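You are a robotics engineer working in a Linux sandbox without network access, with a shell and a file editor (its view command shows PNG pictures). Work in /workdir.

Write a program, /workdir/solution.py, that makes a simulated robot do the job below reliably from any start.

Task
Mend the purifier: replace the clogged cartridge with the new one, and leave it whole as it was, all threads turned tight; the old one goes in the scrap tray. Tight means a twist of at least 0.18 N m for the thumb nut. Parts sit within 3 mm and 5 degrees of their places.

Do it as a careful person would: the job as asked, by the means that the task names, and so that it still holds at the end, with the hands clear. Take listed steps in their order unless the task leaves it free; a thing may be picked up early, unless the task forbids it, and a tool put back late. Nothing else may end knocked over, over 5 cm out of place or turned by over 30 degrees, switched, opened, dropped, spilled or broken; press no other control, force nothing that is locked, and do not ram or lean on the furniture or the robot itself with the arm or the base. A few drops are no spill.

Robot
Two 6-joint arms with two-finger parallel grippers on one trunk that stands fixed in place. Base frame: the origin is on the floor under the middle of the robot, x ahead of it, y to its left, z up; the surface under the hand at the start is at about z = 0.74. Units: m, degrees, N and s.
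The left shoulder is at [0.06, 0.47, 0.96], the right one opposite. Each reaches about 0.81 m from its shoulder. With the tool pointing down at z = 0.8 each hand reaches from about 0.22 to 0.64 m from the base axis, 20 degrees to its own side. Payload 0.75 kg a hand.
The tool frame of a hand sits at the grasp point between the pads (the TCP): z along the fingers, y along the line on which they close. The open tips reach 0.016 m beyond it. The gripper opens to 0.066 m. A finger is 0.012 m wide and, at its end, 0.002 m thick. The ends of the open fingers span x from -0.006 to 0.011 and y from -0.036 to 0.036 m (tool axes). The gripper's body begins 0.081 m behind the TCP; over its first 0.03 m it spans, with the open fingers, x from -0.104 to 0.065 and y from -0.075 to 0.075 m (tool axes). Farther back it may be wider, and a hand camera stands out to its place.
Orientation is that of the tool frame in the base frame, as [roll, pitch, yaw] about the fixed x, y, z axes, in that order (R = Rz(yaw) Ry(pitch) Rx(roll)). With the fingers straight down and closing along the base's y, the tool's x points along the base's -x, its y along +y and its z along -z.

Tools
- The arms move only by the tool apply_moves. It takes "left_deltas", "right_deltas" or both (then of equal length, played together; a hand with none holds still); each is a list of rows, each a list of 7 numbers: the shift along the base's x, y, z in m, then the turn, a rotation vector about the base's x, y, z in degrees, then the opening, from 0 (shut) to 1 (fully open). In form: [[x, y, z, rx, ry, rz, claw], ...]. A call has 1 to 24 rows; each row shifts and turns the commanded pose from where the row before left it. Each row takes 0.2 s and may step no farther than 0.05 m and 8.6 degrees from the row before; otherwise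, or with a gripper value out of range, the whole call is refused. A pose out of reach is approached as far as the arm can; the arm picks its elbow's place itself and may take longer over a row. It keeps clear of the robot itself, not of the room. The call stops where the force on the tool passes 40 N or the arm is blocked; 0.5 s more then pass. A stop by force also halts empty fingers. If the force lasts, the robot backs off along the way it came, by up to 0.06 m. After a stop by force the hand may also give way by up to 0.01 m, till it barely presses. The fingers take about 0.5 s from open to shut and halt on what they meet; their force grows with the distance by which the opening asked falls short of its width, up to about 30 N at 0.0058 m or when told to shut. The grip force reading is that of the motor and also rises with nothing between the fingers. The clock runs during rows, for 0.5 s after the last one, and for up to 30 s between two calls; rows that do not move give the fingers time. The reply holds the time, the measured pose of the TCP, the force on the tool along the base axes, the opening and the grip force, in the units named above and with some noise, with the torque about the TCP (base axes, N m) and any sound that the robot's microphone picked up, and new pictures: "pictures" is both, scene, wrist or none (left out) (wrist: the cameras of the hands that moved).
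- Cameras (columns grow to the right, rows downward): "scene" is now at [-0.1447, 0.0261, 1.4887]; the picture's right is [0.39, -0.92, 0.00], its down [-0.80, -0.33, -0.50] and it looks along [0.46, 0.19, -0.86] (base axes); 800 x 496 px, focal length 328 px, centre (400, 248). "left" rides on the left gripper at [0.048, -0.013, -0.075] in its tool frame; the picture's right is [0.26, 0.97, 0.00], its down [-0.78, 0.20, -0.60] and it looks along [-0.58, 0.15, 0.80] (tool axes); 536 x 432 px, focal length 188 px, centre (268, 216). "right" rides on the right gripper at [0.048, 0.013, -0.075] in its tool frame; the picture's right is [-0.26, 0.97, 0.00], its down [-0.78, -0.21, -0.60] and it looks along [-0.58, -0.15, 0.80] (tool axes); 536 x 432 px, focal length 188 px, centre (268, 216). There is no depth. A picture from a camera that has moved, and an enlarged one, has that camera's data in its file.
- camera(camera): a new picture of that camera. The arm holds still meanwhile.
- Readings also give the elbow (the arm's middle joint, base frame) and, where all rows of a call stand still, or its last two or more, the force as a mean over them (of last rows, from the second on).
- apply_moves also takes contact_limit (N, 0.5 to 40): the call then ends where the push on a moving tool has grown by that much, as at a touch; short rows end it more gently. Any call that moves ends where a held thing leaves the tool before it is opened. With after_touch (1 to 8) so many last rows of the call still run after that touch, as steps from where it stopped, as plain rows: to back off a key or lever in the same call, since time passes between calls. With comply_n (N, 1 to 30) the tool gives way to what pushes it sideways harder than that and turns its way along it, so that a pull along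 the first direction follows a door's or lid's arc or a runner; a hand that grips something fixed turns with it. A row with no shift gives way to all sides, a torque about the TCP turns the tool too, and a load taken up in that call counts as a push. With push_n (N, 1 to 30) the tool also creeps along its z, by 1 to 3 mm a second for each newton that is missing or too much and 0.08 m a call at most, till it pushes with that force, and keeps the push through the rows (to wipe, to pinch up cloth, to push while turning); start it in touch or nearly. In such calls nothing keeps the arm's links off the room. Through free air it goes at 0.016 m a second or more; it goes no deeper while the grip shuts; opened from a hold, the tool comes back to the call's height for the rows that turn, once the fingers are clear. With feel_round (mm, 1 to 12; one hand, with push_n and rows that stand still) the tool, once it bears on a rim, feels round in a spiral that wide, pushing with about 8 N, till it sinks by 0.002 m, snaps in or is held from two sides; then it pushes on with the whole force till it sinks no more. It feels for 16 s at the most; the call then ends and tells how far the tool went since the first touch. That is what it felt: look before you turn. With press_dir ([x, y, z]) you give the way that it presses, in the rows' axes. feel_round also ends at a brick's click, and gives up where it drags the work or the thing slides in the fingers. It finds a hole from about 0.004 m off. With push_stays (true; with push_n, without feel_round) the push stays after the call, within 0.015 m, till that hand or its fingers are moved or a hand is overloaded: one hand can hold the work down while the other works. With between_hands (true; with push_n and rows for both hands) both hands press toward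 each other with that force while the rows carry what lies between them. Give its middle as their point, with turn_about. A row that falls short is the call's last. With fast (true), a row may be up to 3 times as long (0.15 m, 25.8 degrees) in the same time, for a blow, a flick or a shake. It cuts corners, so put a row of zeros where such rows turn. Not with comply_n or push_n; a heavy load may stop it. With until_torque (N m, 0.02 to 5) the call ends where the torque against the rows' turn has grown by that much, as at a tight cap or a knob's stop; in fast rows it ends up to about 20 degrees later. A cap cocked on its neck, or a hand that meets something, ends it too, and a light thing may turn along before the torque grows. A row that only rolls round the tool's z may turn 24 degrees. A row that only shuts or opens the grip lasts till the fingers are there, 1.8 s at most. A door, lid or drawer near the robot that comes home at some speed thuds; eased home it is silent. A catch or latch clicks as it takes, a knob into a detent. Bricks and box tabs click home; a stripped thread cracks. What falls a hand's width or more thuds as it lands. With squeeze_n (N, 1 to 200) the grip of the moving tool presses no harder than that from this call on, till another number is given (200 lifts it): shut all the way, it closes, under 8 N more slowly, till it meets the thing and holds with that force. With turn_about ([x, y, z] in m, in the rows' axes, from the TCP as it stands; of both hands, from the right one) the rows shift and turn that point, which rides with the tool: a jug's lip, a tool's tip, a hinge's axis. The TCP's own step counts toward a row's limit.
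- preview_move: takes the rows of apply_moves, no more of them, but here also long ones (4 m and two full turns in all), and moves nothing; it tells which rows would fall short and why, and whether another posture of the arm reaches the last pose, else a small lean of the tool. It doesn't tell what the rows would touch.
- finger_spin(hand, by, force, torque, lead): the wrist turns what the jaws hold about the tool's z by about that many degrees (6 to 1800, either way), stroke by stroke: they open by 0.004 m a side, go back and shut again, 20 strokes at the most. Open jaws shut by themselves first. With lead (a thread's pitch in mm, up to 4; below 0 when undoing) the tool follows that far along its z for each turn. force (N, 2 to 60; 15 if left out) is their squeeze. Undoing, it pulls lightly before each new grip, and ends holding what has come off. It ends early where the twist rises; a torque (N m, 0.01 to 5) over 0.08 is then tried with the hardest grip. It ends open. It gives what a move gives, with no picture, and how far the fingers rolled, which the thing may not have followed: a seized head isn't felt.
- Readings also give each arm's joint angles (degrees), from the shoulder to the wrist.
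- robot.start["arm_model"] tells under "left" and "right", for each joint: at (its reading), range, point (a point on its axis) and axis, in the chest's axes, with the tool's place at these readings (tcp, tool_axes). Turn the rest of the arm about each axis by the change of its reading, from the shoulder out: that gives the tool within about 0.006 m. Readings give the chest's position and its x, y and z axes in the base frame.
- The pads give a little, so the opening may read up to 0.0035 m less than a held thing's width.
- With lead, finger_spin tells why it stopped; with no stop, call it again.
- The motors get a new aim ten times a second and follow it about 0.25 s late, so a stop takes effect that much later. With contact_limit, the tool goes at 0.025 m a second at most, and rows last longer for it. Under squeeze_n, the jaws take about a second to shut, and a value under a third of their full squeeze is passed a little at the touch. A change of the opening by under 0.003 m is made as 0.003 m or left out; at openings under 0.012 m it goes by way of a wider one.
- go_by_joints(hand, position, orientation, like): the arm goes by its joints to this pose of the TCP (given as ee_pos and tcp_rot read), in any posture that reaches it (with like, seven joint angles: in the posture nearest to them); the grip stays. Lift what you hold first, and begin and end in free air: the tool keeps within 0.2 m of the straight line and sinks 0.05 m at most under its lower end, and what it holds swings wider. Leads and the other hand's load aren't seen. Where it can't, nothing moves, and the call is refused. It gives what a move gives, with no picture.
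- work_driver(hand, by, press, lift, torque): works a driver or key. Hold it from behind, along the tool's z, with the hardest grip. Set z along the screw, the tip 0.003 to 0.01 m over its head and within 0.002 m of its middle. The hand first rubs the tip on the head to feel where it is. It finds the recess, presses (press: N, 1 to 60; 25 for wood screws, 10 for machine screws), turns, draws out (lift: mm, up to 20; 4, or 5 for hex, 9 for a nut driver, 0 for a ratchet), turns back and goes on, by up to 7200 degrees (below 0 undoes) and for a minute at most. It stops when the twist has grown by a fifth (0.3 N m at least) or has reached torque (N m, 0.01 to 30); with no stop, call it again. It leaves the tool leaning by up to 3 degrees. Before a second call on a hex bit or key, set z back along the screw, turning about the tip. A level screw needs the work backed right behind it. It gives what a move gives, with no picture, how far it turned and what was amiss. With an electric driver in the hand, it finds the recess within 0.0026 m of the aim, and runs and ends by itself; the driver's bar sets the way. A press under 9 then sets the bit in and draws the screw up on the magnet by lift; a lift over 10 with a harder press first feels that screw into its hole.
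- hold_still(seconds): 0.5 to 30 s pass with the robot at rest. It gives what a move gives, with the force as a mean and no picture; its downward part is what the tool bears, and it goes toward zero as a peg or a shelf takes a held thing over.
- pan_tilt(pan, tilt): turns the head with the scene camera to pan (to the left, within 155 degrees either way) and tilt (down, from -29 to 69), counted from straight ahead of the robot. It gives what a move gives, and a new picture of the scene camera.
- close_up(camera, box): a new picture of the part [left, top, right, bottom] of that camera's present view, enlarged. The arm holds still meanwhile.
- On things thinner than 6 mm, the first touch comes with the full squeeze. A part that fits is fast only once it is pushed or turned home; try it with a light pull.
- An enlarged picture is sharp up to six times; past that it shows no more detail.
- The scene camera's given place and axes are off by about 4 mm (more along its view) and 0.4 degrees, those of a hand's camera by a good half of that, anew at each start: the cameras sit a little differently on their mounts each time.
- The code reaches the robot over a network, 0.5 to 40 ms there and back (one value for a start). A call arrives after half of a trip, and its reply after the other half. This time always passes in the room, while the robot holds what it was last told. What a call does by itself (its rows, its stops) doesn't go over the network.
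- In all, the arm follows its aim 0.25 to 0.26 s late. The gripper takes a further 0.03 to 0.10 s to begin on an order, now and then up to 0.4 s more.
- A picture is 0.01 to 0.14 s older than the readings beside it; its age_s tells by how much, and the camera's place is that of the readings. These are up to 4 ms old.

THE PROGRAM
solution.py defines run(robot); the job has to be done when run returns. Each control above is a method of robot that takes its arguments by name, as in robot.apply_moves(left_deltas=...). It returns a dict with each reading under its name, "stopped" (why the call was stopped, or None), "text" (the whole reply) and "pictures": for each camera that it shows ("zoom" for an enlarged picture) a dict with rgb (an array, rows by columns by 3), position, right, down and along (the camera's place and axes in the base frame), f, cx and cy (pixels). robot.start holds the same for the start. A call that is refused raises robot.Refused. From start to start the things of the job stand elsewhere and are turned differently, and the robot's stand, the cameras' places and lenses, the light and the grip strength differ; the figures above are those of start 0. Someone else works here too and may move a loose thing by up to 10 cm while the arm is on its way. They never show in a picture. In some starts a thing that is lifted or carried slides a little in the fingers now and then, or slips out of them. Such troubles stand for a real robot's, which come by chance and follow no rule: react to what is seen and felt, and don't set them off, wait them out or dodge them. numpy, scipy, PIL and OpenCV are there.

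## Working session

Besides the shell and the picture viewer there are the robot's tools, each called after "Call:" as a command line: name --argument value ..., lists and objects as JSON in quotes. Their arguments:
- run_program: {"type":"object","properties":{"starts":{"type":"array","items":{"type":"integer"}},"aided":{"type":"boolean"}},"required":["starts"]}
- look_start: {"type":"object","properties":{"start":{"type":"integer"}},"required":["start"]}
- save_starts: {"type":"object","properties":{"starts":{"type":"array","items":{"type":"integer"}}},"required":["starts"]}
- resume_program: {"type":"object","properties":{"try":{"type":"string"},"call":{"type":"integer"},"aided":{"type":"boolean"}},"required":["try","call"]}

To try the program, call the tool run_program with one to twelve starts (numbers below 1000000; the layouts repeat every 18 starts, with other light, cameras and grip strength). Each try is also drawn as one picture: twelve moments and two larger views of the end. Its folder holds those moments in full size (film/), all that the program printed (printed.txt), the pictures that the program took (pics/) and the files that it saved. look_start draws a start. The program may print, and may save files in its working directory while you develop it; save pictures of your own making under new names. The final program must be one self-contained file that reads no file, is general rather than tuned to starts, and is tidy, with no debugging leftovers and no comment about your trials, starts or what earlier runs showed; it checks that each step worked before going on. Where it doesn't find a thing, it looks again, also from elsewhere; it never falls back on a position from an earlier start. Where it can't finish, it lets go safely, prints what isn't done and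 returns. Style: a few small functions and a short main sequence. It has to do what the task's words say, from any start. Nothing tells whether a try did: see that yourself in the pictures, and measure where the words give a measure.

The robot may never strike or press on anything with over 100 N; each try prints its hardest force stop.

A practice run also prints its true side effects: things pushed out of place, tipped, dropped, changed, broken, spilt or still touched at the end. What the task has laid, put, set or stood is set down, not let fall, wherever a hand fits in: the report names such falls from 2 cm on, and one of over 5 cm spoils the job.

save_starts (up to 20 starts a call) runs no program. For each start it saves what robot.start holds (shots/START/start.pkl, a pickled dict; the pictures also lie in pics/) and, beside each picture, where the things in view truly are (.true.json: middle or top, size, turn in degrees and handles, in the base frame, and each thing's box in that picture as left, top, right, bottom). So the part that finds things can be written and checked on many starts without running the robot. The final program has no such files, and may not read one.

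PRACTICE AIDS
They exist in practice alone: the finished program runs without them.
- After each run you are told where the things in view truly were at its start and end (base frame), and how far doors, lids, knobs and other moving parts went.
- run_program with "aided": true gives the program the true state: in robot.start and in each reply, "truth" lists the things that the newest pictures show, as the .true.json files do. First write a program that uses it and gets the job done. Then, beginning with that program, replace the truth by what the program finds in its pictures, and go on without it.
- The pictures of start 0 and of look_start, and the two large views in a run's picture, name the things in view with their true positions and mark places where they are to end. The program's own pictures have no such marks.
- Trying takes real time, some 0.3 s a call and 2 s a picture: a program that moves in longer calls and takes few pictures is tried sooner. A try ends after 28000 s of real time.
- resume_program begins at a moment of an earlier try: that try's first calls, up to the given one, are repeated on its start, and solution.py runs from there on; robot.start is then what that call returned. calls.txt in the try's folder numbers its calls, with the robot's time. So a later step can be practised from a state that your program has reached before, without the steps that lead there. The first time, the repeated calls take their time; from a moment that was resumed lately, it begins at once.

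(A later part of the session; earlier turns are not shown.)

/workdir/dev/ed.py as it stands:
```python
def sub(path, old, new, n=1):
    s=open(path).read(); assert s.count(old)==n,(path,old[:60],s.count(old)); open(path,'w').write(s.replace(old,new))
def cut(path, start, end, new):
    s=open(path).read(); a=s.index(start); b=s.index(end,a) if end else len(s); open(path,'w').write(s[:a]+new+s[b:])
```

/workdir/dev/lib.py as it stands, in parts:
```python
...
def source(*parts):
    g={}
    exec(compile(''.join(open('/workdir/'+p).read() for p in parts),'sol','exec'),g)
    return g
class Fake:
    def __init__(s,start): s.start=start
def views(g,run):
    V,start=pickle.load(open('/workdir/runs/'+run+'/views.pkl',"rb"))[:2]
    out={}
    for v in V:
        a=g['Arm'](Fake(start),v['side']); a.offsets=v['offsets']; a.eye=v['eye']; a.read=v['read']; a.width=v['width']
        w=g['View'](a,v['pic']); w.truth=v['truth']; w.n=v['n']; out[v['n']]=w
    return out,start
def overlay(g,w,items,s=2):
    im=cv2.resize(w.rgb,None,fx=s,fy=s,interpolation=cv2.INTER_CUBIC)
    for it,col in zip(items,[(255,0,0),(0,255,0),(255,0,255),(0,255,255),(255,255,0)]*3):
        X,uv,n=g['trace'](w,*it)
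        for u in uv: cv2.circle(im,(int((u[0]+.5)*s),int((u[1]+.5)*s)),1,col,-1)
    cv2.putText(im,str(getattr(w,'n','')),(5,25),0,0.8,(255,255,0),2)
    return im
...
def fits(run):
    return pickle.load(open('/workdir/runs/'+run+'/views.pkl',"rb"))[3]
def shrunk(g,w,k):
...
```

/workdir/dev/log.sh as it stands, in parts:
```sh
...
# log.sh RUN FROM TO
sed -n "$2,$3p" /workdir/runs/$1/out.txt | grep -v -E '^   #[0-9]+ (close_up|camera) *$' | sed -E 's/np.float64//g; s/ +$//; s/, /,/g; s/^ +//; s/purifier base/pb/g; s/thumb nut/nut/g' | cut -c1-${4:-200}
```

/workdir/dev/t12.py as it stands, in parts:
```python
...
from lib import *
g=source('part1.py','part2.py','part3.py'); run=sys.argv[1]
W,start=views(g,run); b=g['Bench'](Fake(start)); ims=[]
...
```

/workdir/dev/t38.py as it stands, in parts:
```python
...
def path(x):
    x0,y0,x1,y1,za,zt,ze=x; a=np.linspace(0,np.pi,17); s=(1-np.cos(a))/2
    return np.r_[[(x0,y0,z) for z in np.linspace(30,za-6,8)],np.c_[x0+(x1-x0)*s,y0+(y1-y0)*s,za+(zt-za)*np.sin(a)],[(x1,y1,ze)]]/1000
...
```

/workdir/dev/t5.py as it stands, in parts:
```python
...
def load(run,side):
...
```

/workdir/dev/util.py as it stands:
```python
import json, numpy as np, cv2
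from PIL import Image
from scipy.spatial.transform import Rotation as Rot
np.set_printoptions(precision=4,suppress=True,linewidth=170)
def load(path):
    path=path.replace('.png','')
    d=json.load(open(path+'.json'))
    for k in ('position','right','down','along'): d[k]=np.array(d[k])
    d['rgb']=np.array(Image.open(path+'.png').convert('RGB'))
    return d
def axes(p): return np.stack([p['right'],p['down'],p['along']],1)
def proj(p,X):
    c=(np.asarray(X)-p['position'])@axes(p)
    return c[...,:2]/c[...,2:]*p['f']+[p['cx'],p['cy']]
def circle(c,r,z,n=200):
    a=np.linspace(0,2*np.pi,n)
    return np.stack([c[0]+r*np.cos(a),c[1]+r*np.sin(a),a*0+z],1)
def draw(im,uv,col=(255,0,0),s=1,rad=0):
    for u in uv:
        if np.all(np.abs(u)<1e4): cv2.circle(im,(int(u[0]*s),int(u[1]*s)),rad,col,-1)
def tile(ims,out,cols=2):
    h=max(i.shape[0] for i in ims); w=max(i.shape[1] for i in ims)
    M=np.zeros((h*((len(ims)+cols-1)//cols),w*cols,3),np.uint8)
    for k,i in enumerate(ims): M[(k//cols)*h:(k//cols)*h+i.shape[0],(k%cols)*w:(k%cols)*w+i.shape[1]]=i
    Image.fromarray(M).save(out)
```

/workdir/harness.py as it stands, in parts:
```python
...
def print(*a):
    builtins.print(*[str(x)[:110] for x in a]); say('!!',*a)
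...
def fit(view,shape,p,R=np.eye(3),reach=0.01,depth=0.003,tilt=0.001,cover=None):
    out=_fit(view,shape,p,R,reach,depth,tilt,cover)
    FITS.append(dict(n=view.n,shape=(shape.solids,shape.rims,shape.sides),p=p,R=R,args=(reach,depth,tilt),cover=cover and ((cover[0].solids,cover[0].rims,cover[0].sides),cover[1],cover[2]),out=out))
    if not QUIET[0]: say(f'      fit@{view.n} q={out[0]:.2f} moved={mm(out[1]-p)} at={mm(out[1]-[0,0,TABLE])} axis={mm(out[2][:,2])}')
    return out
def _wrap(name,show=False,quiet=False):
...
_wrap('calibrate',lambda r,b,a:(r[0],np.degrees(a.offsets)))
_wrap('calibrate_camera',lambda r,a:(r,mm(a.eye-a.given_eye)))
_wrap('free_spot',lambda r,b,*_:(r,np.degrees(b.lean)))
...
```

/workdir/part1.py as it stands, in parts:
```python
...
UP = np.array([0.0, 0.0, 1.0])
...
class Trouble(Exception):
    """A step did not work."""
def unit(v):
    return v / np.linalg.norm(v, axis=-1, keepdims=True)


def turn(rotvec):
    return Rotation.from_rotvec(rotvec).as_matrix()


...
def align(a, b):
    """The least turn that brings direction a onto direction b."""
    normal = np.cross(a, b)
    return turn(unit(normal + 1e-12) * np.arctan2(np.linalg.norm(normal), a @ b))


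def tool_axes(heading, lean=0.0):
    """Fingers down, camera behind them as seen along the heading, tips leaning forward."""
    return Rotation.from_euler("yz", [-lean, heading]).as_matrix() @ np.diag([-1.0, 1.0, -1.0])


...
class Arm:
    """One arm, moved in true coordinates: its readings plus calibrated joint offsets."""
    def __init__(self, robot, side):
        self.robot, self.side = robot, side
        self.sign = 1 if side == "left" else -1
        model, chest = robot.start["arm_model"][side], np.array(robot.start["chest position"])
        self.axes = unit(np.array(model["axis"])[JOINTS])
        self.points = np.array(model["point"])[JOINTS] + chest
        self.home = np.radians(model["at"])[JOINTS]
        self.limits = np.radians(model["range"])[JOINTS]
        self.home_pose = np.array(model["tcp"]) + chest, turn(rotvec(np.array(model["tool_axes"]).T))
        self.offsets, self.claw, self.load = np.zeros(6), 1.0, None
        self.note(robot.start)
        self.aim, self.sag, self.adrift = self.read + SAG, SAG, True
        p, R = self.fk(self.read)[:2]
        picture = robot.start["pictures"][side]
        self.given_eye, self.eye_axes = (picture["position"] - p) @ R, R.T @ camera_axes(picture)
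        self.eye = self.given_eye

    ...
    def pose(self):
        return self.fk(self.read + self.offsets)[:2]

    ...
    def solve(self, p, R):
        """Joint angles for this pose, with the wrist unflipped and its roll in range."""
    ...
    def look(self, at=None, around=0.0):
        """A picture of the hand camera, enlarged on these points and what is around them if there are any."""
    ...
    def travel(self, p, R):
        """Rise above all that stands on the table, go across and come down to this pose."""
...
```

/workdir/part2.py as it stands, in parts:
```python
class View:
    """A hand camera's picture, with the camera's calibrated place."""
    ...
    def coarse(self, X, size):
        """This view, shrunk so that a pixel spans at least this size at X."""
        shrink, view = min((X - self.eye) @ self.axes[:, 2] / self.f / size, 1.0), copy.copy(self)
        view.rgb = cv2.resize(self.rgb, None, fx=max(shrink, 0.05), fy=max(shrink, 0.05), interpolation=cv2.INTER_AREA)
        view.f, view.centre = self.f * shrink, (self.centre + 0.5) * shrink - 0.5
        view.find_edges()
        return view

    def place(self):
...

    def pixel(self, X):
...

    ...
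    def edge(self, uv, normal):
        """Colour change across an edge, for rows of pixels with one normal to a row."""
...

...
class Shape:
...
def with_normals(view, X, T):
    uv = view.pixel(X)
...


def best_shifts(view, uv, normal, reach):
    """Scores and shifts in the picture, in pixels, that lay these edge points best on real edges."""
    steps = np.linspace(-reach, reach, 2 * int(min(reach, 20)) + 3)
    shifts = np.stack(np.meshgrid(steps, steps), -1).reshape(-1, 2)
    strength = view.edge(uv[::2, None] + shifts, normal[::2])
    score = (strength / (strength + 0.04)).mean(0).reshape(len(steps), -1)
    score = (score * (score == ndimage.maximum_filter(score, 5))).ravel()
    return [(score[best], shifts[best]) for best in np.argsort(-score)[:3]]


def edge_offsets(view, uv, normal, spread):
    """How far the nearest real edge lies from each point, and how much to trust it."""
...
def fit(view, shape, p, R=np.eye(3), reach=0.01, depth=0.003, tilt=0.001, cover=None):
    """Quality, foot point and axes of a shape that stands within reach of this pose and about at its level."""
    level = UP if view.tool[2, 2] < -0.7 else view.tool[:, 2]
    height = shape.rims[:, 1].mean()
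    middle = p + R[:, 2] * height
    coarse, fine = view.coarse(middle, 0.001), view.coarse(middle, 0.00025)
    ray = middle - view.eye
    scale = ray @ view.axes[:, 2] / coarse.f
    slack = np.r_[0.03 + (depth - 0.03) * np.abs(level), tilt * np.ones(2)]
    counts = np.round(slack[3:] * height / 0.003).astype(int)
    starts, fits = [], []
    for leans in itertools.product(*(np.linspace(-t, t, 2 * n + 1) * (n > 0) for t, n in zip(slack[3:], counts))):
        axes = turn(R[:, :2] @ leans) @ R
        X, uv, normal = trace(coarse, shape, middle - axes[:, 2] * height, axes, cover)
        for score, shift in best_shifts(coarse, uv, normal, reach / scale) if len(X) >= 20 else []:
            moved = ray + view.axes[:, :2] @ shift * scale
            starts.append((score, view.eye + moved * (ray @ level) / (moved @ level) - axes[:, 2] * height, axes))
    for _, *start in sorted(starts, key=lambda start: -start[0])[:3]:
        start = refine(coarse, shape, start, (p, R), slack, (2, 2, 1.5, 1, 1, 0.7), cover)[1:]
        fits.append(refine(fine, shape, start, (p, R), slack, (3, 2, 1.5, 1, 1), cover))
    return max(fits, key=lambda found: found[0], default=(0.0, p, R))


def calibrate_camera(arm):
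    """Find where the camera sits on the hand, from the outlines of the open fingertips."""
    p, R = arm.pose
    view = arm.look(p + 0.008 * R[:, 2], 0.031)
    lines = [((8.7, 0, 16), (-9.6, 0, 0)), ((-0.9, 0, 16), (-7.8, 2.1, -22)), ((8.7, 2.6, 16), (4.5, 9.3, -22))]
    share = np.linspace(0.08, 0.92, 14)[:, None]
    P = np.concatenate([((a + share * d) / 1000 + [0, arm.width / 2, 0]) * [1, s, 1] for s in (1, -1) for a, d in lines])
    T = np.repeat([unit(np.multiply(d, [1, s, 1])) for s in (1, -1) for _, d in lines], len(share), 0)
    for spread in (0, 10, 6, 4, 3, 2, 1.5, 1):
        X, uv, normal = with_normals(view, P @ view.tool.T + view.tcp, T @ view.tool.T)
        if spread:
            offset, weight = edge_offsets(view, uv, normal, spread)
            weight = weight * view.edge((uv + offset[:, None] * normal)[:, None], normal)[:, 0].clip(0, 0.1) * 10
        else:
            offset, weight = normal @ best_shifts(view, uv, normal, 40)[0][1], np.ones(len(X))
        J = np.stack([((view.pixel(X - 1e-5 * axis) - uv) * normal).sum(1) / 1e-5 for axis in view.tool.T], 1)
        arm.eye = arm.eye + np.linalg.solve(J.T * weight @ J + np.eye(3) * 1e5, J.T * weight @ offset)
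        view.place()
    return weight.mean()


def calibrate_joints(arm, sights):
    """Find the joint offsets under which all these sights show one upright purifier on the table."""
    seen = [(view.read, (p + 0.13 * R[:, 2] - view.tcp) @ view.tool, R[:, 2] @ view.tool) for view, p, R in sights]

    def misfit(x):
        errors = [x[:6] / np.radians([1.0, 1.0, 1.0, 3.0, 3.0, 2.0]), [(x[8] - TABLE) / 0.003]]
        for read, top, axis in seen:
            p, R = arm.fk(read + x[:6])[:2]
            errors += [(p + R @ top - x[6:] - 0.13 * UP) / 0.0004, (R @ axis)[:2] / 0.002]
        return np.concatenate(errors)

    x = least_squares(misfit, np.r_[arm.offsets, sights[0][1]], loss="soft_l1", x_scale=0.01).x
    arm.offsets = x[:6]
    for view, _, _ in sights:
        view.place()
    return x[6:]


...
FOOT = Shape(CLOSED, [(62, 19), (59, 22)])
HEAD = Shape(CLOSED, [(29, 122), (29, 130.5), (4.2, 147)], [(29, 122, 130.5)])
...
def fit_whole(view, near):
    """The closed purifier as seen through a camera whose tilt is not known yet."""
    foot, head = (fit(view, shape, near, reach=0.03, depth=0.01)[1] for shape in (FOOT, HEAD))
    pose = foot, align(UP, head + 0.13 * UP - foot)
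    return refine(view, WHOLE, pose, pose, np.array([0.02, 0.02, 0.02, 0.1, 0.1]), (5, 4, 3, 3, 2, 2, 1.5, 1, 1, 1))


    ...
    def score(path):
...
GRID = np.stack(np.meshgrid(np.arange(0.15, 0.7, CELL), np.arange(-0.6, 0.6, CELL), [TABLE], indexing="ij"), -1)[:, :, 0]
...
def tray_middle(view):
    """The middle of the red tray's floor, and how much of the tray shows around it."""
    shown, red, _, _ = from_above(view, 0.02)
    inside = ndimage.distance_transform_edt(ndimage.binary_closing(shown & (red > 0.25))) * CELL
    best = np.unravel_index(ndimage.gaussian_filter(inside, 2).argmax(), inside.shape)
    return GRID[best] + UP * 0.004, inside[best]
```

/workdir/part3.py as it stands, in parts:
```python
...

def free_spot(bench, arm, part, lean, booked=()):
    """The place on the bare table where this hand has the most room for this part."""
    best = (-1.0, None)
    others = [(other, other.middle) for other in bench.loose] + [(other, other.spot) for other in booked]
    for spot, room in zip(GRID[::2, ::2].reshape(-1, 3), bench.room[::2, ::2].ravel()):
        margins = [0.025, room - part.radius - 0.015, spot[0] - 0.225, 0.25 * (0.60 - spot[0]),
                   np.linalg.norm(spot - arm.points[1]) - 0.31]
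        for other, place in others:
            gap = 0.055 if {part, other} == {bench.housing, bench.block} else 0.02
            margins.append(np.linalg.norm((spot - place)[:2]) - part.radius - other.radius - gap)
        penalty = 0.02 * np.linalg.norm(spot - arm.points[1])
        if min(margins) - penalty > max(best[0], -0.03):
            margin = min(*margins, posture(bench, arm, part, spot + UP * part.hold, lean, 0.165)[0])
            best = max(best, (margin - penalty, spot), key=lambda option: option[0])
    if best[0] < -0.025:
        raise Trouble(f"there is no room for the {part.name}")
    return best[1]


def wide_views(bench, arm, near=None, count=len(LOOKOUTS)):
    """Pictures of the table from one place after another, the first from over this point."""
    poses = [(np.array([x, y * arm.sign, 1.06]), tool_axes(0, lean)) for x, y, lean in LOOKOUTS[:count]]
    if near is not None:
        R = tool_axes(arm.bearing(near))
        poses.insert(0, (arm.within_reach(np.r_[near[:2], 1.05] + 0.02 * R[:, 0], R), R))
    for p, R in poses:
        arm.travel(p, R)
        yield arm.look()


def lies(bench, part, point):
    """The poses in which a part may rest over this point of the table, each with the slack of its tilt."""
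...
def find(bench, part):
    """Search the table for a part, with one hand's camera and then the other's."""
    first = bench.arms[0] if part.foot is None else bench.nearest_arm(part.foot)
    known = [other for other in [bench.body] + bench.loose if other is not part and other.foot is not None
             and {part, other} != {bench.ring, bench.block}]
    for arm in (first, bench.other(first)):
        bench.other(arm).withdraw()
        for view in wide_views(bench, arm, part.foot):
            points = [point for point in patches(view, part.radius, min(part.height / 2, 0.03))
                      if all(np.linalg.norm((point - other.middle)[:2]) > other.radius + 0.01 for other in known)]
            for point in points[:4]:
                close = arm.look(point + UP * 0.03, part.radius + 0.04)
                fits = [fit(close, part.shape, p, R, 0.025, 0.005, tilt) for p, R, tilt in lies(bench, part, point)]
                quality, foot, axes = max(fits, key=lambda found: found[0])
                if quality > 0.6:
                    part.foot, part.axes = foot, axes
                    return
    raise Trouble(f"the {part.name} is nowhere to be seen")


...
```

View /workdir/pics/a.png

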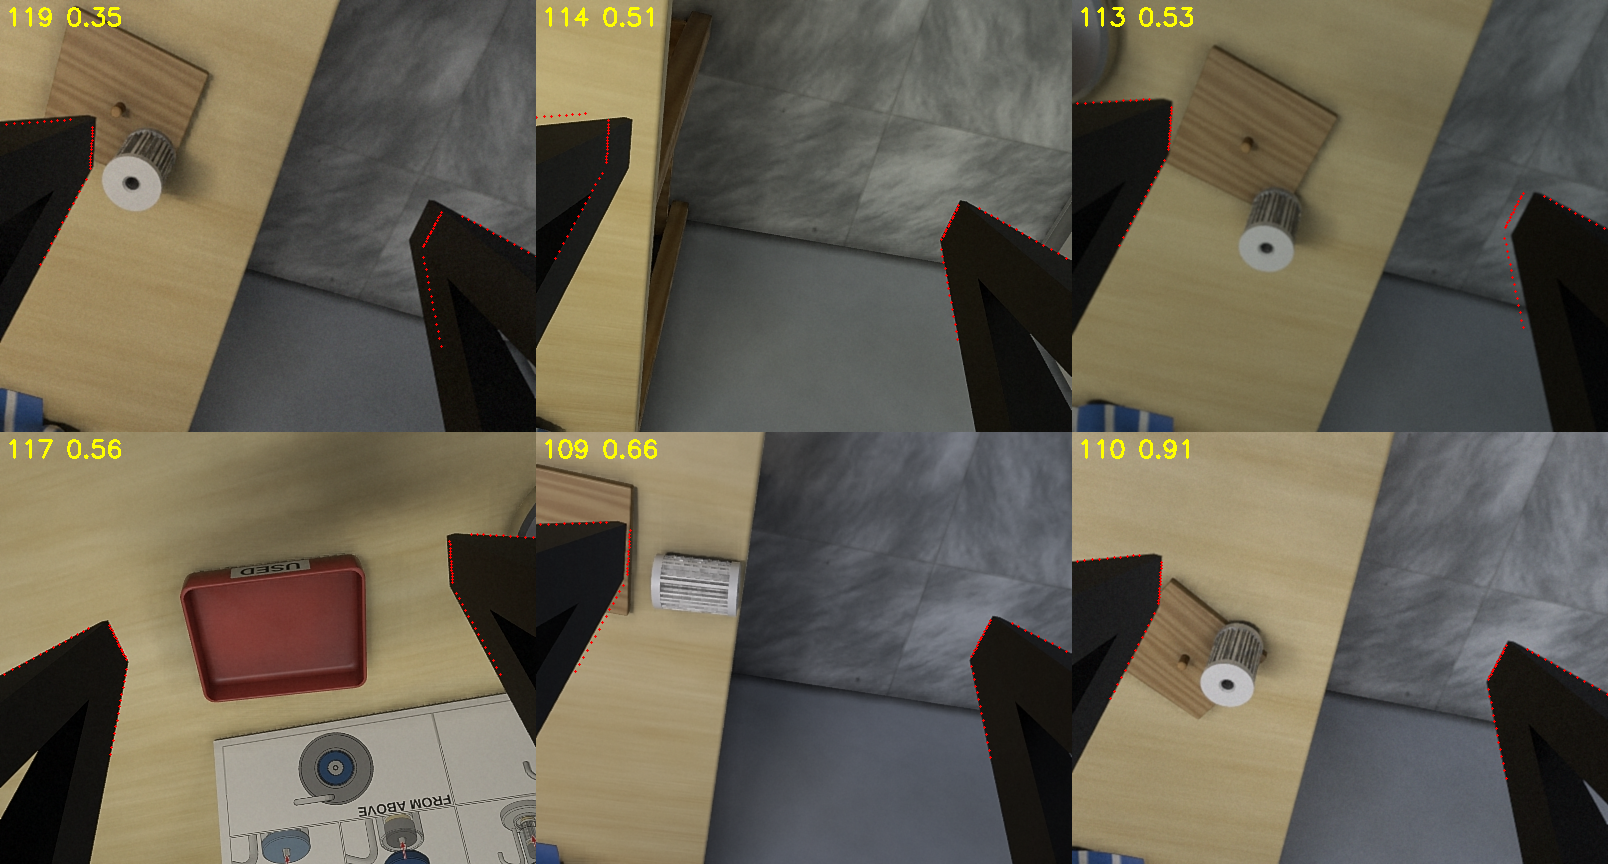

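```bash
cd /workdir/dev && cat > t13.py <<'E'
from lib import *
import glob
g=source('part1.py','part2.py'); globals().update({k:v for k,v in g.items() if k[0]!='_'}); ims=[]
lines = [((8.7, 0, 16), (-9.6, 0, 0)), ((-0.9, 0, 16), (-7.8, 2.1, -22)), ((8.7, 2.6, 16), (4.5, 9.3, -22))]
share = np.linspace(0.08, 0.92, 14)[:, None]
def cal(arm,view,dz,extra):
    arm.eye=arm.given_eye+[0,0,dz]; view.place()
    P = np.concatenate([((a + share * d) / 1000 + [0, arm.width / 2, 0]) * [1, s, 1] for s in (1, -1) for a, d in lines])
    T = np.repeat([unit(np.multiply(d, [1, s, 1])) for s in (1, -1) for _, d in lines], len(share), 0)
    rot=np.zeros(3)
    for spread in (0, 8, 6, 4, 3, 2, 1.5, 1):
        P2=(P-arm.eye)@turn(rot).T+arm.eye
        X, uv, normal = with_normals(view, P2 @ view.tool.T + view.tcp, T @ view.tool.T)
        if spread:
            offset, weight = edge_offsets(view, uv, normal, spread)
            weight = weight * view.edge((uv + offset[:, None] * normal)[:, None], normal)[:, 0].clip(0, 0.1) * 10
        else:
            offset, weight = normal @ best_shifts(view, uv, normal, 40)[0][1], np.ones(len(X))
        moves=[-a for a in view.tool.T]+[np.cross(a,X-view.eye) for a in view.tool.T]
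        J = np.stack([((view.pixel(X + 1e-5 * m) - uv) * normal).sum(1) / 1e-5 for m in moves], 1)
        prior=np.r_[[1e5]*3,[extra]*3]
        st=np.linalg.solve(J.T * weight @ J + np.diag(prior), J.T * weight @ offset-np.r_[0,0,0,rot*extra])
        arm.eye = arm.eye + st[:3]; rot+=st[3:]
        view.place()
    return weight.mean(),arm.eye-arm.given_eye,np.degrees(rot),np.sqrt((weight*offset**2).sum()/weight.sum()),arm.eye
for run in sorted(glob.glob('/workdir/runs/012*')):
    V,start=pickle.load(open(run+'/views.pkl',"rb"))[:2]
    for v in V[:2]:
        a=Arm(Fake(start),v['side']); a.read=v['read']; a.width=v['width']; w=View(a,v['pic'])
        o=''
        for extra in (1e12,1e5):
            r=max((cal(a,w,dz,extra) for dz in (-.006,-.003,0,.003,.006)),key=lambda r:r[0])
            o+=f' | {r[0]:.2f} {(r[1]*1000).round(1)} rms {r[3]:.2f}'
        print(run[-3:],v['side'][0],a.width,o,r[2].round(2),(r[4]*1000).round(1), round(start['pictures'][v['side']]['f']))
E
python t13.py
```

```text
108 l 0.0659  | 0.83 [ 0.6 -2.2  0.2] rms 0.48 | 0.91 [ 0.6 -2.3  0.2] rms 0.22 [ 0.13 -0.01 -0.14] [ 47.5 -14.5 -74.9] 188
108 r 0.0659  | 0.85 [ 0.7  0.5 -0.3] rms 0.41 | 0.93 [ 0.7  0.5 -0.3] rms 0.14 [ 0.1   0.03 -0.13] [ 47.6  13.4 -75.7] 188
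109 l 0.066  | 0.85 [-3.4  0.3  2.7] rms 0.25 | 0.74 [-3.4  0.3  2.6] rms 0.47 [-0.03  0.   -0.01] [ 45.  -11.5 -72.5] 188
109 r 0.066  | 0.75 [-2.4 -0.3  4.7] rms 0.52 | 0.87 [-2.5 -0.2  4.7] rms 0.16 [ 0.08  0.04 -0.22] [ 45.8  12.7 -70.7] 188
110 l 0.066  | 0.91 [3.1 0.7 1.1] rms 0.23 | 0.92 [3.1 0.8 1.1] rms 0.17 [ 0.01 -0.04 -0.07] [ 49.6 -12.6 -74. ] 188
110 r 0.066  | 0.86 [2.7 0.8 1.2] rms 0.38 | 0.88 [2.7 0.8 1.1] rms 0.29 [ 0.06 -0.03 -0.09] [ 49.4  12.8 -74.8] 188
111 l 0.066  | 0.91 [1.6 1.1 1.2] rms 0.18 | 0.91 [1.5 1.2 1.2] rms 0.17 [-0.04 -0.05 -0.01] [ 49.6 -12.3 -73.8] 188
111 r 0.066  | 0.73 [2.5 0.6 2.8] rms 0.63 | 0.90 [2.5 0.6 2.7] rms 0.20 [ 0.16 -0.01 -0.24] [ 50.   12.3 -73.1] 188
112 l 0.066  | 0.91 [-0.3 -0.7 -1.7] rms 0.23 | 0.93 [-0.3 -0.7 -1.7] rms 0.16 [-0.02 -0.02  0.06] [ 48.5 -12.7 -77. ] 188
112 r 0.066  | 0.87 [-3.  -1.2  2. ] rms 0.19 | 0.87 [-3.  -1.1  2.1] rms 0.18 [-0.05  0.01 -0.03] [ 45.6  12.3 -73.7] 188
113 l 0.066  | 0.80 [-2.2 -1.   3.1] rms 0.42 | 0.87 [-2.3 -1.   3. ] rms 0.22 [-0.09 -0.08  0.15] [ 46.3 -13.2 -72.2] 188
113 r 0.066  | 0.87 [ 2.8  0.6 -1.6] rms 0.39 | 0.94 [ 2.8  0.6 -1.6] rms 0.13 [-0.09 -0.03  0.14] [ 51.4  13.4 -77.2] 188
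114 l 0.066  | 0.95 [ 4.8  1.2 -5.2] rms 0.23 | 0.96 [ 4.7  1.1 -5.2] rms 0.16 [-0.02 -0.05  0.07] [ 52.3 -12.6 -80.2] 188
114 r 0.066  | 0.83 [-0.   1.8  3.9] rms 0.39 | 0.89 [-0.1  1.7  3.9] rms 0.20 [-0.03 -0.03  0.14] [ 47.6  13.1 -72.1] 188
115 l 0.0661  | 0.87 [-1.6  0.7  2. ] rms 0.24 | 0.88 [-1.6  0.8  1.9] rms 0.19 [-0.03 -0.04 -0.08] [ 47.  -12.5 -73.2] 188
115 r 0.0661  | 0.88 [ 0.9 -1.6  2. ] rms 0.22 | 0.89 [ 0.9 -1.7  1.9] rms 0.20 [ 0.01 -0.03  0.05] [ 49.   10.2 -73.9] 188
116 l 0.0659  | 0.93 [ 1.2 -1.7 -1.5] rms 0.22 | 0.93 [ 1.1 -1.6 -1.5] rms 0.18 [ 0.01 -0.08 -0.06] [ 49.3 -13.7 -76.6] 188
116 r 0.0659  | 0.85 [-0.1  1.6  1.8] rms 0.40 | 0.91 [-0.1  1.6  1.8] rms 0.21 [-0.11  0.    0.1 ] [ 48.3  14.9 -73.6] 188
117 l 0.066  | 0.85 [-2.1 -0.4  3.3] rms 0.31 | 0.88 [-2.1 -0.3  3.2] rms 0.17 [ 0.04 -0.06 -0.09] [ 45.7 -12.3 -71.7] 188
117 r 0.066  | 0.94 [ 1.2 -2.2 -3.5] rms 0.17 | 0.94 [ 1.1 -2.  -3.5] rms 0.16 [-0.05 -0.02 -0.04] [ 49.1  11.3 -79.3] 188
118 l 0.0661  | 0.90 [2.7 3.7 1.3] rms 0.18 | 0.90 [2.6 3.6 1.2] rms 0.16 [ 0.03 -0.02  0.05] [ 49.5  -9.5 -74.1] 188
118 r 0.0661  | 0.89 [-0.9 -0.5  1.8] rms 0.22 | 0.90 [-0.8 -0.5  1.8] rms 0.17 [-0.02 -0.01  0.07] [ 46.3  11.6 -73.8] 188
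119 l 0.0659  | 0.90 [ 3.7  0.8 -3.8] rms 0.38 | 0.94 [ 3.7  0.8 -3.7] rms 0.21 [ 0.08 -0.02 -0.1 ] [ 49.9 -11.4 -78.8] 188
119 r 0.0659  | 0.90 [ 0.8 -2.4  1.5] rms 0.19 | 0.90 [ 0.8 -2.4  1.4] rms 0.17 [ 0.03 -0.04 -0.02] [ 47.2  10.4 -74.3] 188
```

```bash
cd /workdir && python - <<'E'
import sys; sys.path.insert(0,'dev')
from ed import *
cut('part2.py',"def calibrate_camera(arm):","def calibrate_joints(",'''def fit_fingers(view, eye):
    """Quality and place of the camera on the hand that lays the open fingertips' outlines on the picture."""
    lines = [((8.7, 0, 16), (-9.6, 0, 0)), ((-0.9, 0, 16), (-7.8, 2.1, -22)), ((8.7, 2.6, 16), (4.5, 9.3, -22))]
    share = np.linspace(0.08, 0.92, 14)[:, None]
    P = np.concatenate([((a + share * d) / 1000 + [0, view.width / 2, 0]) * [1, s, 1] for s in (1, -1) for a, d in lines])
    T = np.repeat([unit(np.multiply(d, [1, s, 1])) for s in (1, -1) for _, d in lines], len(share), 0)
    for spread in (0, 8, 6, 4, 3, 2, 1.5, 1):
        X, uv, normal = with_normals(view, (P - eye) @ view.tool.T + view.eye, T @ view.tool.T)
        if spread:
            offset, weight = edge_offsets(view, uv, normal, spread)
            weight = weight * view.edge((uv + offset[:, None] * normal)[:, None], normal)[:, 0].clip(0, 0.1) * 10
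        else:
            offset, weight = normal @ best_shifts(view, uv, normal, 50)[0][1], np.ones(len(X))
        J = np.stack([((view.pixel(X - 1e-5 * axis) - uv) * normal).sum(1) / 1e-5 for axis in view.tool.T], 1)
        eye = eye + np.linalg.solve(J.T * weight @ J + np.eye(3) * 1e5, J.T * weight @ offset)
    return weight.mean(), eye


def calibrate_camera(arm):
    """Find where the camera sits on the hand, with another ground behind the fingers if need be."""
    for p in (arm.pose[0], np.array([0.3, 0.2 * arm.sign, 1.06])):
        arm.travel(p, tool_axes(0))
        view = arm.look(p - 0.008 * UP, 0.033)
        quality, arm.eye = best(fit_fingers(view, arm.given_eye + arm.eye_axes[:, 2] * depth)
                                for depth in np.linspace(-0.009, 0.009, 7))
        if quality > 0.65:
            return
    raise Trouble(f"the {arm.side} camera does not show the fingertips clearly")


''')
sub('part1.py',"def turn(rotvec):",'''def best(options):
    """The option with the highest first entry."""
    return max(options, key=lambda option: option[0])


def turn(rotvec):''')
sub('part2.py',"return [(score[best], shifts[best]) for best in np.argsort(-score)[:3]]","return [(score[peak], shifts[peak]) for peak in np.argsort(-score)[:3]]")
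sub('part2.py',"return max(fits, key=lambda found: found[0], default=(0.0, p, R))","return best([(0.0, p, R)] + fits)")
sub('part2.py',"    best = np.unravel_index(ndimage.gaussian_filter(inside, 2).argmax(), inside.shape)\n    return GRID[best] + UP * 0.004, inside[best]","    cell = np.unravel_index(ndimage.gaussian_filter(inside, 2).argmax(), inside.shape)\n    return GRID[cell] + UP * 0.004, inside[cell]")
s=open('part3.py').read()
a=s.index('def free_spot'); b=s.index('def wide_views')
t=s[a:b].replace("best = max(best, (margin - penalty, spot), key=lambda option: option[0])","choice = best([choice, (margin - penalty, spot)])").replace("best = (-1.0","choice = (-1.0").replace("best[","choice[")
s=s[:a]+t+s[b:]
s=s.replace('''                fits = [fit(close, part.shape, p, R, 0.025, 0.005, tilt) for p, R, tilt in lies(bench, part, point)]
                quality, foot, axes = max(fits, key=lambda found: found[0])
''','''                quality, foot, axes = best(fit(close, part.shape, p, R, 0.025, 0.005, tilt)
                                           for p, R, tilt in lies(bench, part, point))
''')
open('part3.py','w').write(s)
sub('harness.py',"_wrap('calibrate_camera',lambda r,a:(r,","_wrap('calibrate_camera',lambda r,a:(")
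E
python dev/undefined.py; cd dev; for r in 112 116; do ./log.sh 012_start$r 10 45 150 | grep -E "fit|find"|head -14; done; for r in 108 114; do grep -E "fit_whole|calibrate|find|!!|fit@" ../runs/012_start$r/out.txt | sed 's/np.float64//; s/array//g; s/ \+/ /g' | sed -n 5,22p | cut -c1-120; done
```

```text
unused set() lines 1216 long [529]
> find  purifier
fit@9 q=0.14 moved=[-36.9,3.3,-0.7] at=[658.1,408.3,3.3] axis=[-0.1,0.0,1000.0]
fit@10 q=0.49 moved=[3.7,3.1,1.3] at=[473.7,83.1,5.3] axis=[-0.4,0.2,1000.0]
fit@11 q=0.19 moved=[-11.3,0.1,-0.1] at=[138.7,220.1,3.9] axis=[-0.0,0.0,1000.0]
fit@12 q=0.20 moved=[-16.9,-8.2,1.4] at=[138.1,191.8,5.4] axis=[-0.1,-0.1,1000.0]
fit@15 q=0.48 moved=[3.7,-2.8,-2.7] at=[468.7,92.2,1.3] axis=[-0.1,-0.0,1000.0]
fit@16 q=0.30 moved=[-4.0,-23.9,-1.4] at=[541.0,31.1,2.6] axis=[0.2,-0.3,1000.0]
fit@17 q=0.11 moved=[-38.3,10.4,-0.4] at=[656.7,420.4,3.6] axis=[-0.1,0.0,1000.0]
fit@18 q=0.39 moved=[0.3,-21.9,-1.6] at=[540.3,-121.9,2.4] axis=[-0.0,-0.3,1000.0]
fit@21 q=0.41 moved=[8.8,-7.1,0.9] at=[463.8,87.9,4.9] axis=[1.0,0.3,1000.0]
fit@22 q=0.30 moved=[39.2,-12.7,0.5] at=[519.2,-132.7,4.5] axis=[-0.0,-0.0,1000.0]
fit@23 q=0.18 moved=[4.6,6.2,2.4] at=[459.6,431.2,6.4] axis=[0.2,-0.1,1000.0]
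fit@24 q=0.07 moved=[2.9,6.0,-0.0] at=[647.9,421.0,4.0] axis=[-0.0,0.0,1000.0]
> find  purifier
fit@9 q=0.53 moved=[-4.0,-1.6,-6.5] at=[426.0,128.4,-2.5] axis=[0.3,-1.0,1000.0]
fit@10 q=0.22 moved=[-23.9,1.8,-1.3] at=[561.1,-23.2,2.7] axis=[0.1,0.0,1000.0]
fit@11 q=0.29 moved=[-12.2,3.3,2.0] at=[142.8,193.3,6.0] axis=[-0.0,-0.2,1000.0]
fit@12 q=0.17 moved=[7.6,22.5,-0.6] at=[477.6,-337.5,3.4] axis=[0.0,0.1,1000.0]
fit@15 q=0.15 moved=[-28.4,2.0,-1.0] at=[666.6,457.0,3.0] axis=[0.0,0.0,1000.0]
fit@16 q=0.49 moved=[-1.0,0.3,-2.9] at=[414.0,135.3,1.1] axis=[0.3,-0.1,1000.0]
fit@17 q=0.26 moved=[43.6,-21.0,3.1] at=[738.6,164.0,7.1] axis=[0.0,0.4,1000.0]
fit@18 q=0.24 moved=[31.0,1.8,2.4] at=[571.0,456.8,6.4] axis=[0.3,-0.1,1000.0]
fit@21 q=0.33 moved=[42.7,-25.6,2.7] at=[737.7,164.4,6.7] axis=[-0.1,0.1,1000.0]
fit@22 q=0.45 moved=[3.0,-7.6,-10.2] at=[398.0,137.4,-6.2] axis=[0.7,0.4,1000.0]
fit@23 q=0.29 moved=[2.3,22.1,-2.1] at=[467.3,67.1,1.9] axis=[-0.1,-0.3,1000.0]
fit@24 q=0.18 moved=[-12.7,19.7,-3.6] at=[382.3,459.7,0.4] axis=[0.0,0.1,1000.0]
> find purifier
 fit@9 q=0.56 moved=[7.5, -0.8, 6.1] at=[522.5, 194.2, 10.1] axis=[-0.8, -0.9, 1000.0]
 fit@10 q=0.30 moved=[-4.0, -13.1, 0.5] at=[151.0, 181.9, 4.5] axis=[-0.1, 0.0, 1000.0]
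 fit@11 q=0.29 moved=[-8.4, 7.0, 3.3] at=[151.6, 182.0, 7.3] axis=[-0.1, -0.2, 1000.0]
 fit@12 q=0.29 moved=[-13.1, -3.3, 0.7] at=[151.9, 151.7, 4.7] axis=[0.0, -0.1, 1000.0]
 fit@15 q=0.58 moved=[10.1, -2.0, -2.3] at=[520.1, 198.0, 1.7] axis=[-0.3, -0.8, 1000.0]
 fit@16 q=0.37 moved=[11.0, 10.9, -1.5] at=[571.0, -4.1, 2.5] axis=[0.4, -0.3, 1000.0]
 fit@17 q=0.38 moved=[16.5, -1.2, 0.8] at=[571.5, 3.8, 4.8] axis=[-0.1, 0.1, 1000.0]
 fit@18 q=0.31 moved=[12.2, -20.2, 0.0] at=[602.2, 169.8, 4.0] axis=[-0.1, -0.4, 1000.0]
 fit@21 q=0.21 moved=[28.5, 4.4, 1.7] at=[578.5, 549.4, 5.7] axis=[-0.3, -0.1, 1000.0]
 fit@22 q=0.18 moved=[20.4, -0.2, 3.9] at=[450.4, 549.8, 7.9] axis=[0.1, -0.2, 1000.0]
 fit@23 q=0.35 moved=[-5.1, -28.6, 2.0] at=[499.9, 216.4, 6.0] axis=[-0.4, 0.2, 1000.0]
 fit@24 q=0.30 moved=[-8.2, -27.4, -2.1] at=[146.8, 472.6, 1.9] axis=[-0.0, 0.2, 1000.0]
 fit@27 q=0.49 moved=[-8.2, -7.0, -3.5] at=[496.8, 218.0, 0.5] axis=[-0.1, 0.3, 1000.0]
 fit@28 q=0.40 moved=[4.3, 13.1, 0.5] at=[569.3, 118.1, 4.5] axis=[0.1, 0.2, 1000.0]
 fit@29 q=0.24 moved=[6.2, 2.7, 0.3] at=[631.2, 547.7, 4.3] axis=[0.0, 0.2, 1000.0]
 fit@30 q=0.23 moved=[2.6, -0.5, 1.5] at=[512.6, 549.5, 5.5] axis=[0.1, 0.1, 1000.0]
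 fit@33 q=0.53 moved=[6.2, -2.5, 0.4] at=[521.2, 197.5, 4.4] axis=[-0.7, -1.1, 1000.0]
> find purifier
 fit@9 q=0.48 moved=[-13.6, -5.8, -4.8] at=[401.4, -55.8, -0.8] axis=[-0.4, 0.2, 1000.0]
 fit@10 q=0.12 moved=[-6.0, 7.2, -0.1] at=[579.0, 312.2, 3.9] axis=[0.0, 0.0, 1000.0]
 fit@11 q=0.21 moved=[-2.7, 0.2, 3.7] at=[417.3, 310.2, 7.7] axis=[0.2, -0.3, 1000.0]
 fit@12 q=0.21 moved=[-4.3, 15.2, -0.4] at=[680.7, -64.8, 3.6] axis=[0.0, 0.1, 1000.0]
 fit@15 q=0.49 moved=[11.7, -5.3, 7.7] at=[406.7, -55.3, 11.7] axis=[-0.6, -0.1, 1000.0]
 fit@16 q=0.30 moved=[-22.0, -8.8, 5.7] at=[558.0, -108.8, 9.7] axis=[0.4, 0.7, 1000.0]
 fit@17 q=0.09 moved=[-34.0, 5.9, -1.0] at=[661.0, 325.9, 3.0] axis=[-0.1, 0.0, 1000.0]
 fit@18 q=0.16 moved=[13.5, 16.5, -4.9] at=[283.5, 321.5, -0.9] axis=[0.2, 0.1, 1000.0]
 fit@21 q=0.49 moved=[11.6, 2.1, 2.0] at=[421.6, -67.9, 6.0] axis=[0.1, 0.6, 1000.0]
 fit@22 q=0.18 moved=[-16.3, 0.7, -3.4] at=[333.7, 325.7, 0.6] axis=[-0.0, 0.0, 1000.0]
 fit@27 q=0.62 moved=[23.6, -2.6, 7.3] at=[408.6, -52.6, 11.3] axis=[0.8, 0.5, 1000.0]
< find (([ 0.4086, -0.0526, 0.7513]), ([0.0008, 0.0005, 1. ]))
> calibrate left
< fit_whole (30, (0.48), ([ 0.4068, -0.0563, 0.7436]), ([0.0436, 0.0052, 0.999 ]))
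< fit_whole (30, (0.48), ([ 0.4068, -0.0563, 0.7436]), ([0.0436, 0.0052, 0.999 ]))
< fit_whole (33, (0.41), ([ 0.4055, -0.0544, 0.731 ]), ([0.0131, 0.0482, 0.9988]))
< fit_whole (30, (0.48), ([ 0.4068, -0.0563, 0.7436]), ([0.0436, 0.0052, 0.999 ]))
```

```bash
cd /workdir/dev && for r in 108 114; do grep -E "fit_whole|calibrate |!!" ../runs/012_start$r/out.txt | sed 's/np.float64//; s/array//g; s/ \+/ /g' | awk '/fit_whole/{a[$3]=$0; next} {for(k in a) print a[k]; delete a; print}' | cut -c1-110; done; cat > t14.py <<'E'
from lib import *
import glob
g=source('part1.py','part2.py'); globals().update({k:v for k,v in g.items() if k[0]!='_'})
for run in sorted(glob.glob('/workdir/runs/012*')):
    run=run.split('/')[-1]; W,start=views(g,run); F=fits(run); T=[t for t in start['truth'] if t['name']=='purifier base'][0]['centre']
    fs=[f for f in F if len(f['shape'][1])==2 and f['args'][0]==0.025 and f['args'][1]==0.005][:12]; o=[]
    for f in fs:
        r=fit(W[f['n']],FOOT,f['p'],np.eye(3),0.025,0.012,0.05); true=np.linalg.norm(r[1][:2]-T[:2])<0.05
        o.append(('T' if true else 'f')+'%.2f/%.2f'%(f['out'][0],r[0]))
    print(run[-3:],*o)
E
python t14.py
```

```text
> calibrate right
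< fit_whole (55, (0.74), ([0.5135, 0.1974, 0.7398]), ([-0.0004, 0.0006, 1. ]))
< fit_whole (61, (0.72), ([0.5094, 0.1978, 0.7409]), ([ 0.0044, -0.011 , 0.9999]))
< fit_whole (58, (0.73), ([0.5128, 0.1976, 0.7396]), ([-0.0035, 0.0021, 1. ]))
< fit_whole (64, (0.75), ([0.512 , 0.1973, 0.74 ]), ([-0.0002, 0.0008, 1. ]))
< calibrate (([0.5071, 0.1987, 0.744 ]), ([-0.0758, -0.0674, -0.0871, 1.9854, -2.6755, -0.8273]))
> calibrate left
< fit_whole (77, (0.23), ([0.5077, 0.132 , 0.7496]), ([-0.1643, -0.3369, 0.9271]))
< fit_whole (71, (0.22), ([0.5071, 0.1221, 0.753 ]), ([-0.2462, 0.1912, 0.9502]))
< fit_whole (68, (0.18), ([0.5127, 0.1305, 0.7379]), ([-0.1651, -0.2972, 0.9404]))
< fit_whole (74, (0.17), ([0.4548, 0.0904, 0.7418]), ([0.3679, 0.0843, 0.9261]))
!! Mishap: the purifier does not show clearly
> calibrate right
< fit_whole (91, (0.75), ([0.5039, 0.2011, 0.7415]), ([-0.0039, 0.0021, 1. ]))
< fit_whole (88, (0.74), ([0.5029, 0.2017, 0.7418]), ([0.0008, 0.0012, 1. ]))
< fit_whole (94, (0.77), ([0.5012, 0.2029, 0.7431]), ([ 0.0067, -0.0079, 0.9999]))
< fit_whole (97, (0.76), ([0.5026, 0.2017, 0.742 ]), ([0.0015, 0.0011, 1. ]))
< calibrate (([0.5033, 0.2018, 0.742 ]), ([ 0.0013, 0.0513, 0.1381, 1.9181, -3.0356, -1.7563]))
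> calibrate left
< fit_whole (101, (0.72), ([0.4997, 0.1782, 0.74 ]), ([ 0.0005, -0.0009, 1. ]))
< fit_whole (104, (0.72), ([0.4997, 0.178 , 0.7403]), ([-0.0012, 0.002 , 1. ]))
< fit_whole (110, (0.74), ([0.4995, 0.1785, 0.7405]), ([-0.0005, 0.0009, 1. ]))
< fit_whole (107, (0.77), ([0.4995, 0.1787, 0.7406]), ([ 0.0009, -0.0008, 1. ]))
< calibrate (([0.4998, 0.1784, 0.7409]), ([ 0.0015, -0.1968, -0.3946, 3.3419, 0.4924, 0.6637]))
> calibrate left
< fit_whole (30, (0.48), ([ 0.4068, -0.0563, 0.7436]), ([0.0436, 0.0052, 0.999 ]))
< fit_whole (33, (0.41), ([ 0.4055, -0.0544, 0.731 ]), ([0.0131, 0.0482, 0.9988]))
< fit_whole (36, (0.48), ([ 0.4123, -0.0556, 0.7516]), ([0.0219, 0.0215, 0.9995]))
< fit_whole (39, (0.46), ([ 0.4099, -0.0533, 0.7438]), ([0.0006, 0.0609, 0.9981]))
!! Mishap: the purifier does not show clearly
> calibrate left
< fit_whole (53, (0.7), ([ 0.4237, -0.0438, 0.7384]), ([-0.0004, 0.0031, 1. ]))
< fit_whole (56, (0.76), ([ 0.4222, -0.0464, 0.7382]), ([-0.0013, -0.001 , 1. ]))
< fit_whole (59, (0.74), ([ 0.424 , -0.045 , 0.7383]), ([-0.0009, 0.0024, 1. ]))
< fit_whole (50, (0.73), ([ 0.4233, -0.0453, 0.7379]), ([0.0016, 0. , 1. ]))
< calibrate (([ 0.4237, -0.0438, 0.7387]), ([-0.0316, -0.2451, -0.4673, -3.0412, 1.1211, -2.209 ]))
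> calibrate right
< fit_whole (63, (0.77), ([ 0.4152, -0.0445, 0.7403]), ([-0.0006, 0.0015, 1. ]))
< fit_whole (66, (0.79), ([ 0.4149, -0.0443, 0.7407]), ([-0.0016, -0.0001, 1. ]))
< fit_whole (72, (0.75), ([ 0.415 , -0.0442, 0.7403]), ([ 0.0007, -0.0008, 1. ]))
< fit_whole (69, (0.73), ([ 0.4149, -0.0444, 0.7398]), ([ 0.0021, -0.0005, 1. ]))
< calibrate (([ 0.4152, -0.0443, 0.7402]), ([ 0.0001, -0.3203, -0.2095, 2.5147, -1.9527, 0.3748]))bash:  4417 Killed                     python t14.py
```

```bash
cd /workdir/dev && python - <<'E'
from ed import *
cut('lib.py',"def views(g,run):","def overlay(",'''class Lazy(dict):
    def __getitem__(s,n):
        v=dict.__getitem__(s,n); g=s.g
        a=g['Arm'](Fake(s.start),v['side']); a.offsets=v['offsets']; a.eye=v['eye']; a.read=v['read']; a.width=v['width']
        w=g['View'](a,v['pic']); w.truth=v['truth']; w.n=v['n']; return w
_C={}
def load(run):
    if run not in _C: _C.clear(); _C[run]=pickle.load(open('/workdir/runs/'+run+'/views.pkl',"rb"))
    return _C[run]
def views(g,run):
    V,start=load(run)[:2]; out=Lazy({v['n']:v for v in V}); out.g=g; out.start=start
    return out,start
''')
sub('lib.py','''    return pickle.load(open('/workdir/runs/'+run+'/views.pkl',"rb"))[3]''','    return load(run)[3]')
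P='../part2.py'
sub(P,"view.coarse(middle, 0.001), view","view.coarse(middle, max(0.001, reach / 30)), view")
sub(P,'''    foot, head = (fit(view, shape, near, reach=0.03, depth=0.01)[1] for shape in (FOOT, HEAD))
    pose = foot, align(UP, head + 0.13 * UP - foot)
''','''    foot, axes = fit(view, FOOT, near, reach=0.06, depth=0.012, tilt=0.05)[1:]
    head = fit(view, HEAD, foot, axes, reach=0.015, depth=0.006)[1] + 0.13 * axes[:, 2]
    pose = foot, align(UP, head - foot)
''')
E
du -sh ../runs; df -h /workdir | tail -1; free -g | head -2; cat >> t14.py <<'E'
    ns=[];o=[]
    for l in open('/workdir/runs/'+run+'/out.txt'):
        if l.startswith('> calibrate '): first=True
        if l.startswith('< fit_whole') and first:
            n=int(l[13:].split(',')[0]); first=False; v=W[n]
            rs=[fit_whole(v,np.r_[np.array(T[:2])+d,.74])[0] for d in ([0,0],[.02,.01],[-.01,-.02])]
            o.append(l.split('(')[2][:4]+'>'+'/'.join('%.2f'%q for q in rs))
    print('    ',*o)
E
python t14.py
```

```text
3.1G	../runs
/dev/vda        252G  4.6G   77G   6% /
               total        used        free      shared  buff/cache   available
Mem:               3           0           3           0           0           3
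108 T0.56/0.62 f0.30/0.31 f0.29/0.30 f0.29/0.30 T0.58/0.60 f0.37/0.37 f0.38/0.40 f0.31/0.32 f0.21/0.21 f0.18/0.19 T0.35/0.34 f0.30/0.31
     0.51>0.74/0.74/0.44 0.18>0.72/0.72/0.72 0.73>0.73/0.73/0.73 0.72>0.72/0.72/0.43
109 T0.73/0.76
     0.77>0.51/0.77/0.50 0.8)>0.80/0.80/0.80
110 T0.70/0.72
     0.77>0.77/0.77/0.77 0.75>0.75/0.75/0.75
111 f0.13/0.13 T0.52/0.59 f0.24/0.24 f0.17/0.17 T0.42/0.48 f0.34/0.34 f0.10/0.09 f0.37/0.37 f0.45/0.46 f0.14/0.15 f0.23/0.22 f0.20/0.21
     0.75>0.75/0.75/0.74 0.79>0.79/0.79/0.79
112 f0.14/0.14 T0.49/0.52 f0.19/0.19 f0.20/0.19 T0.48/0.47 f0.30/0.29 f0.11/0.11 f0.39/0.38 T0.41/0.66 f0.30/0.28 f0.18/0.19 f0.07/0.07
    
113 T0.76/0.76
     0.75>0.74/0.73/0.75 0.77>0.77/0.77/0.64
114 T0.48/0.52 f0.12/0.12 f0.21/0.22 f0.21/0.21 T0.49/0.50 f0.30/0.35 f0.09/0.09 f0.16/0.18 T0.49/0.56 f0.18/0.19 T0.62/0.73 T0.62/0.71
     0.48>0.76/0.76/0.76 0.72>0.74/0.74/0.74 0.76>0.76/0.76/0.76
115 f0.20/0.20 T0.67/0.70
     0.76>0.76/0.76/0.76 0.78>0.78/0.78/0.65
116 T0.53/0.70 f0.22/0.23 f0.29/0.28 f0.17/0.17 f0.15/0.14 T0.49/0.50 f0.26/0.29 f0.24/0.24 f0.33/0.32 T0.45/0.50 f0.29/0.32 f0.18/0.19
    
117 T0.50/0.58 f0.17/0.16 f0.11/0.11 f0.15/0.16 T0.52/0.52 f0.22/0.19 f0.06/0.07 f0.14/0.14 T0.35/0.37 f0.39/0.40 f0.18/0.17 f0.13/0.13
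     0.7)>0.58/0.46/0.58 0.71>0.71/0.71/0.71
118 T0.54/0.50 f0.22/0.20 f0.19/0.20 f0.17/0.17 T0.45/0.49 f0.15/0.15 f0.19/0.20 f0.31/0.31 T0.63/0.67 T0.69/0.55
     0.73>0.73/0.73/0.73 0.71>0.71/0.71/0.71
119 f0.20/0.20 T0.57/0.61 f0.32/0.32 f0.29/0.29 T0.59/0.62 f0.18/0.18 f0.31/0.31 f0.25/0.25 T0.41/0.54 f0.36/0.38 f0.38/0.39 f0.21/0.22
     0.76>0.76/0.76/0.76 0.78>0.52/0.75/0.78
```

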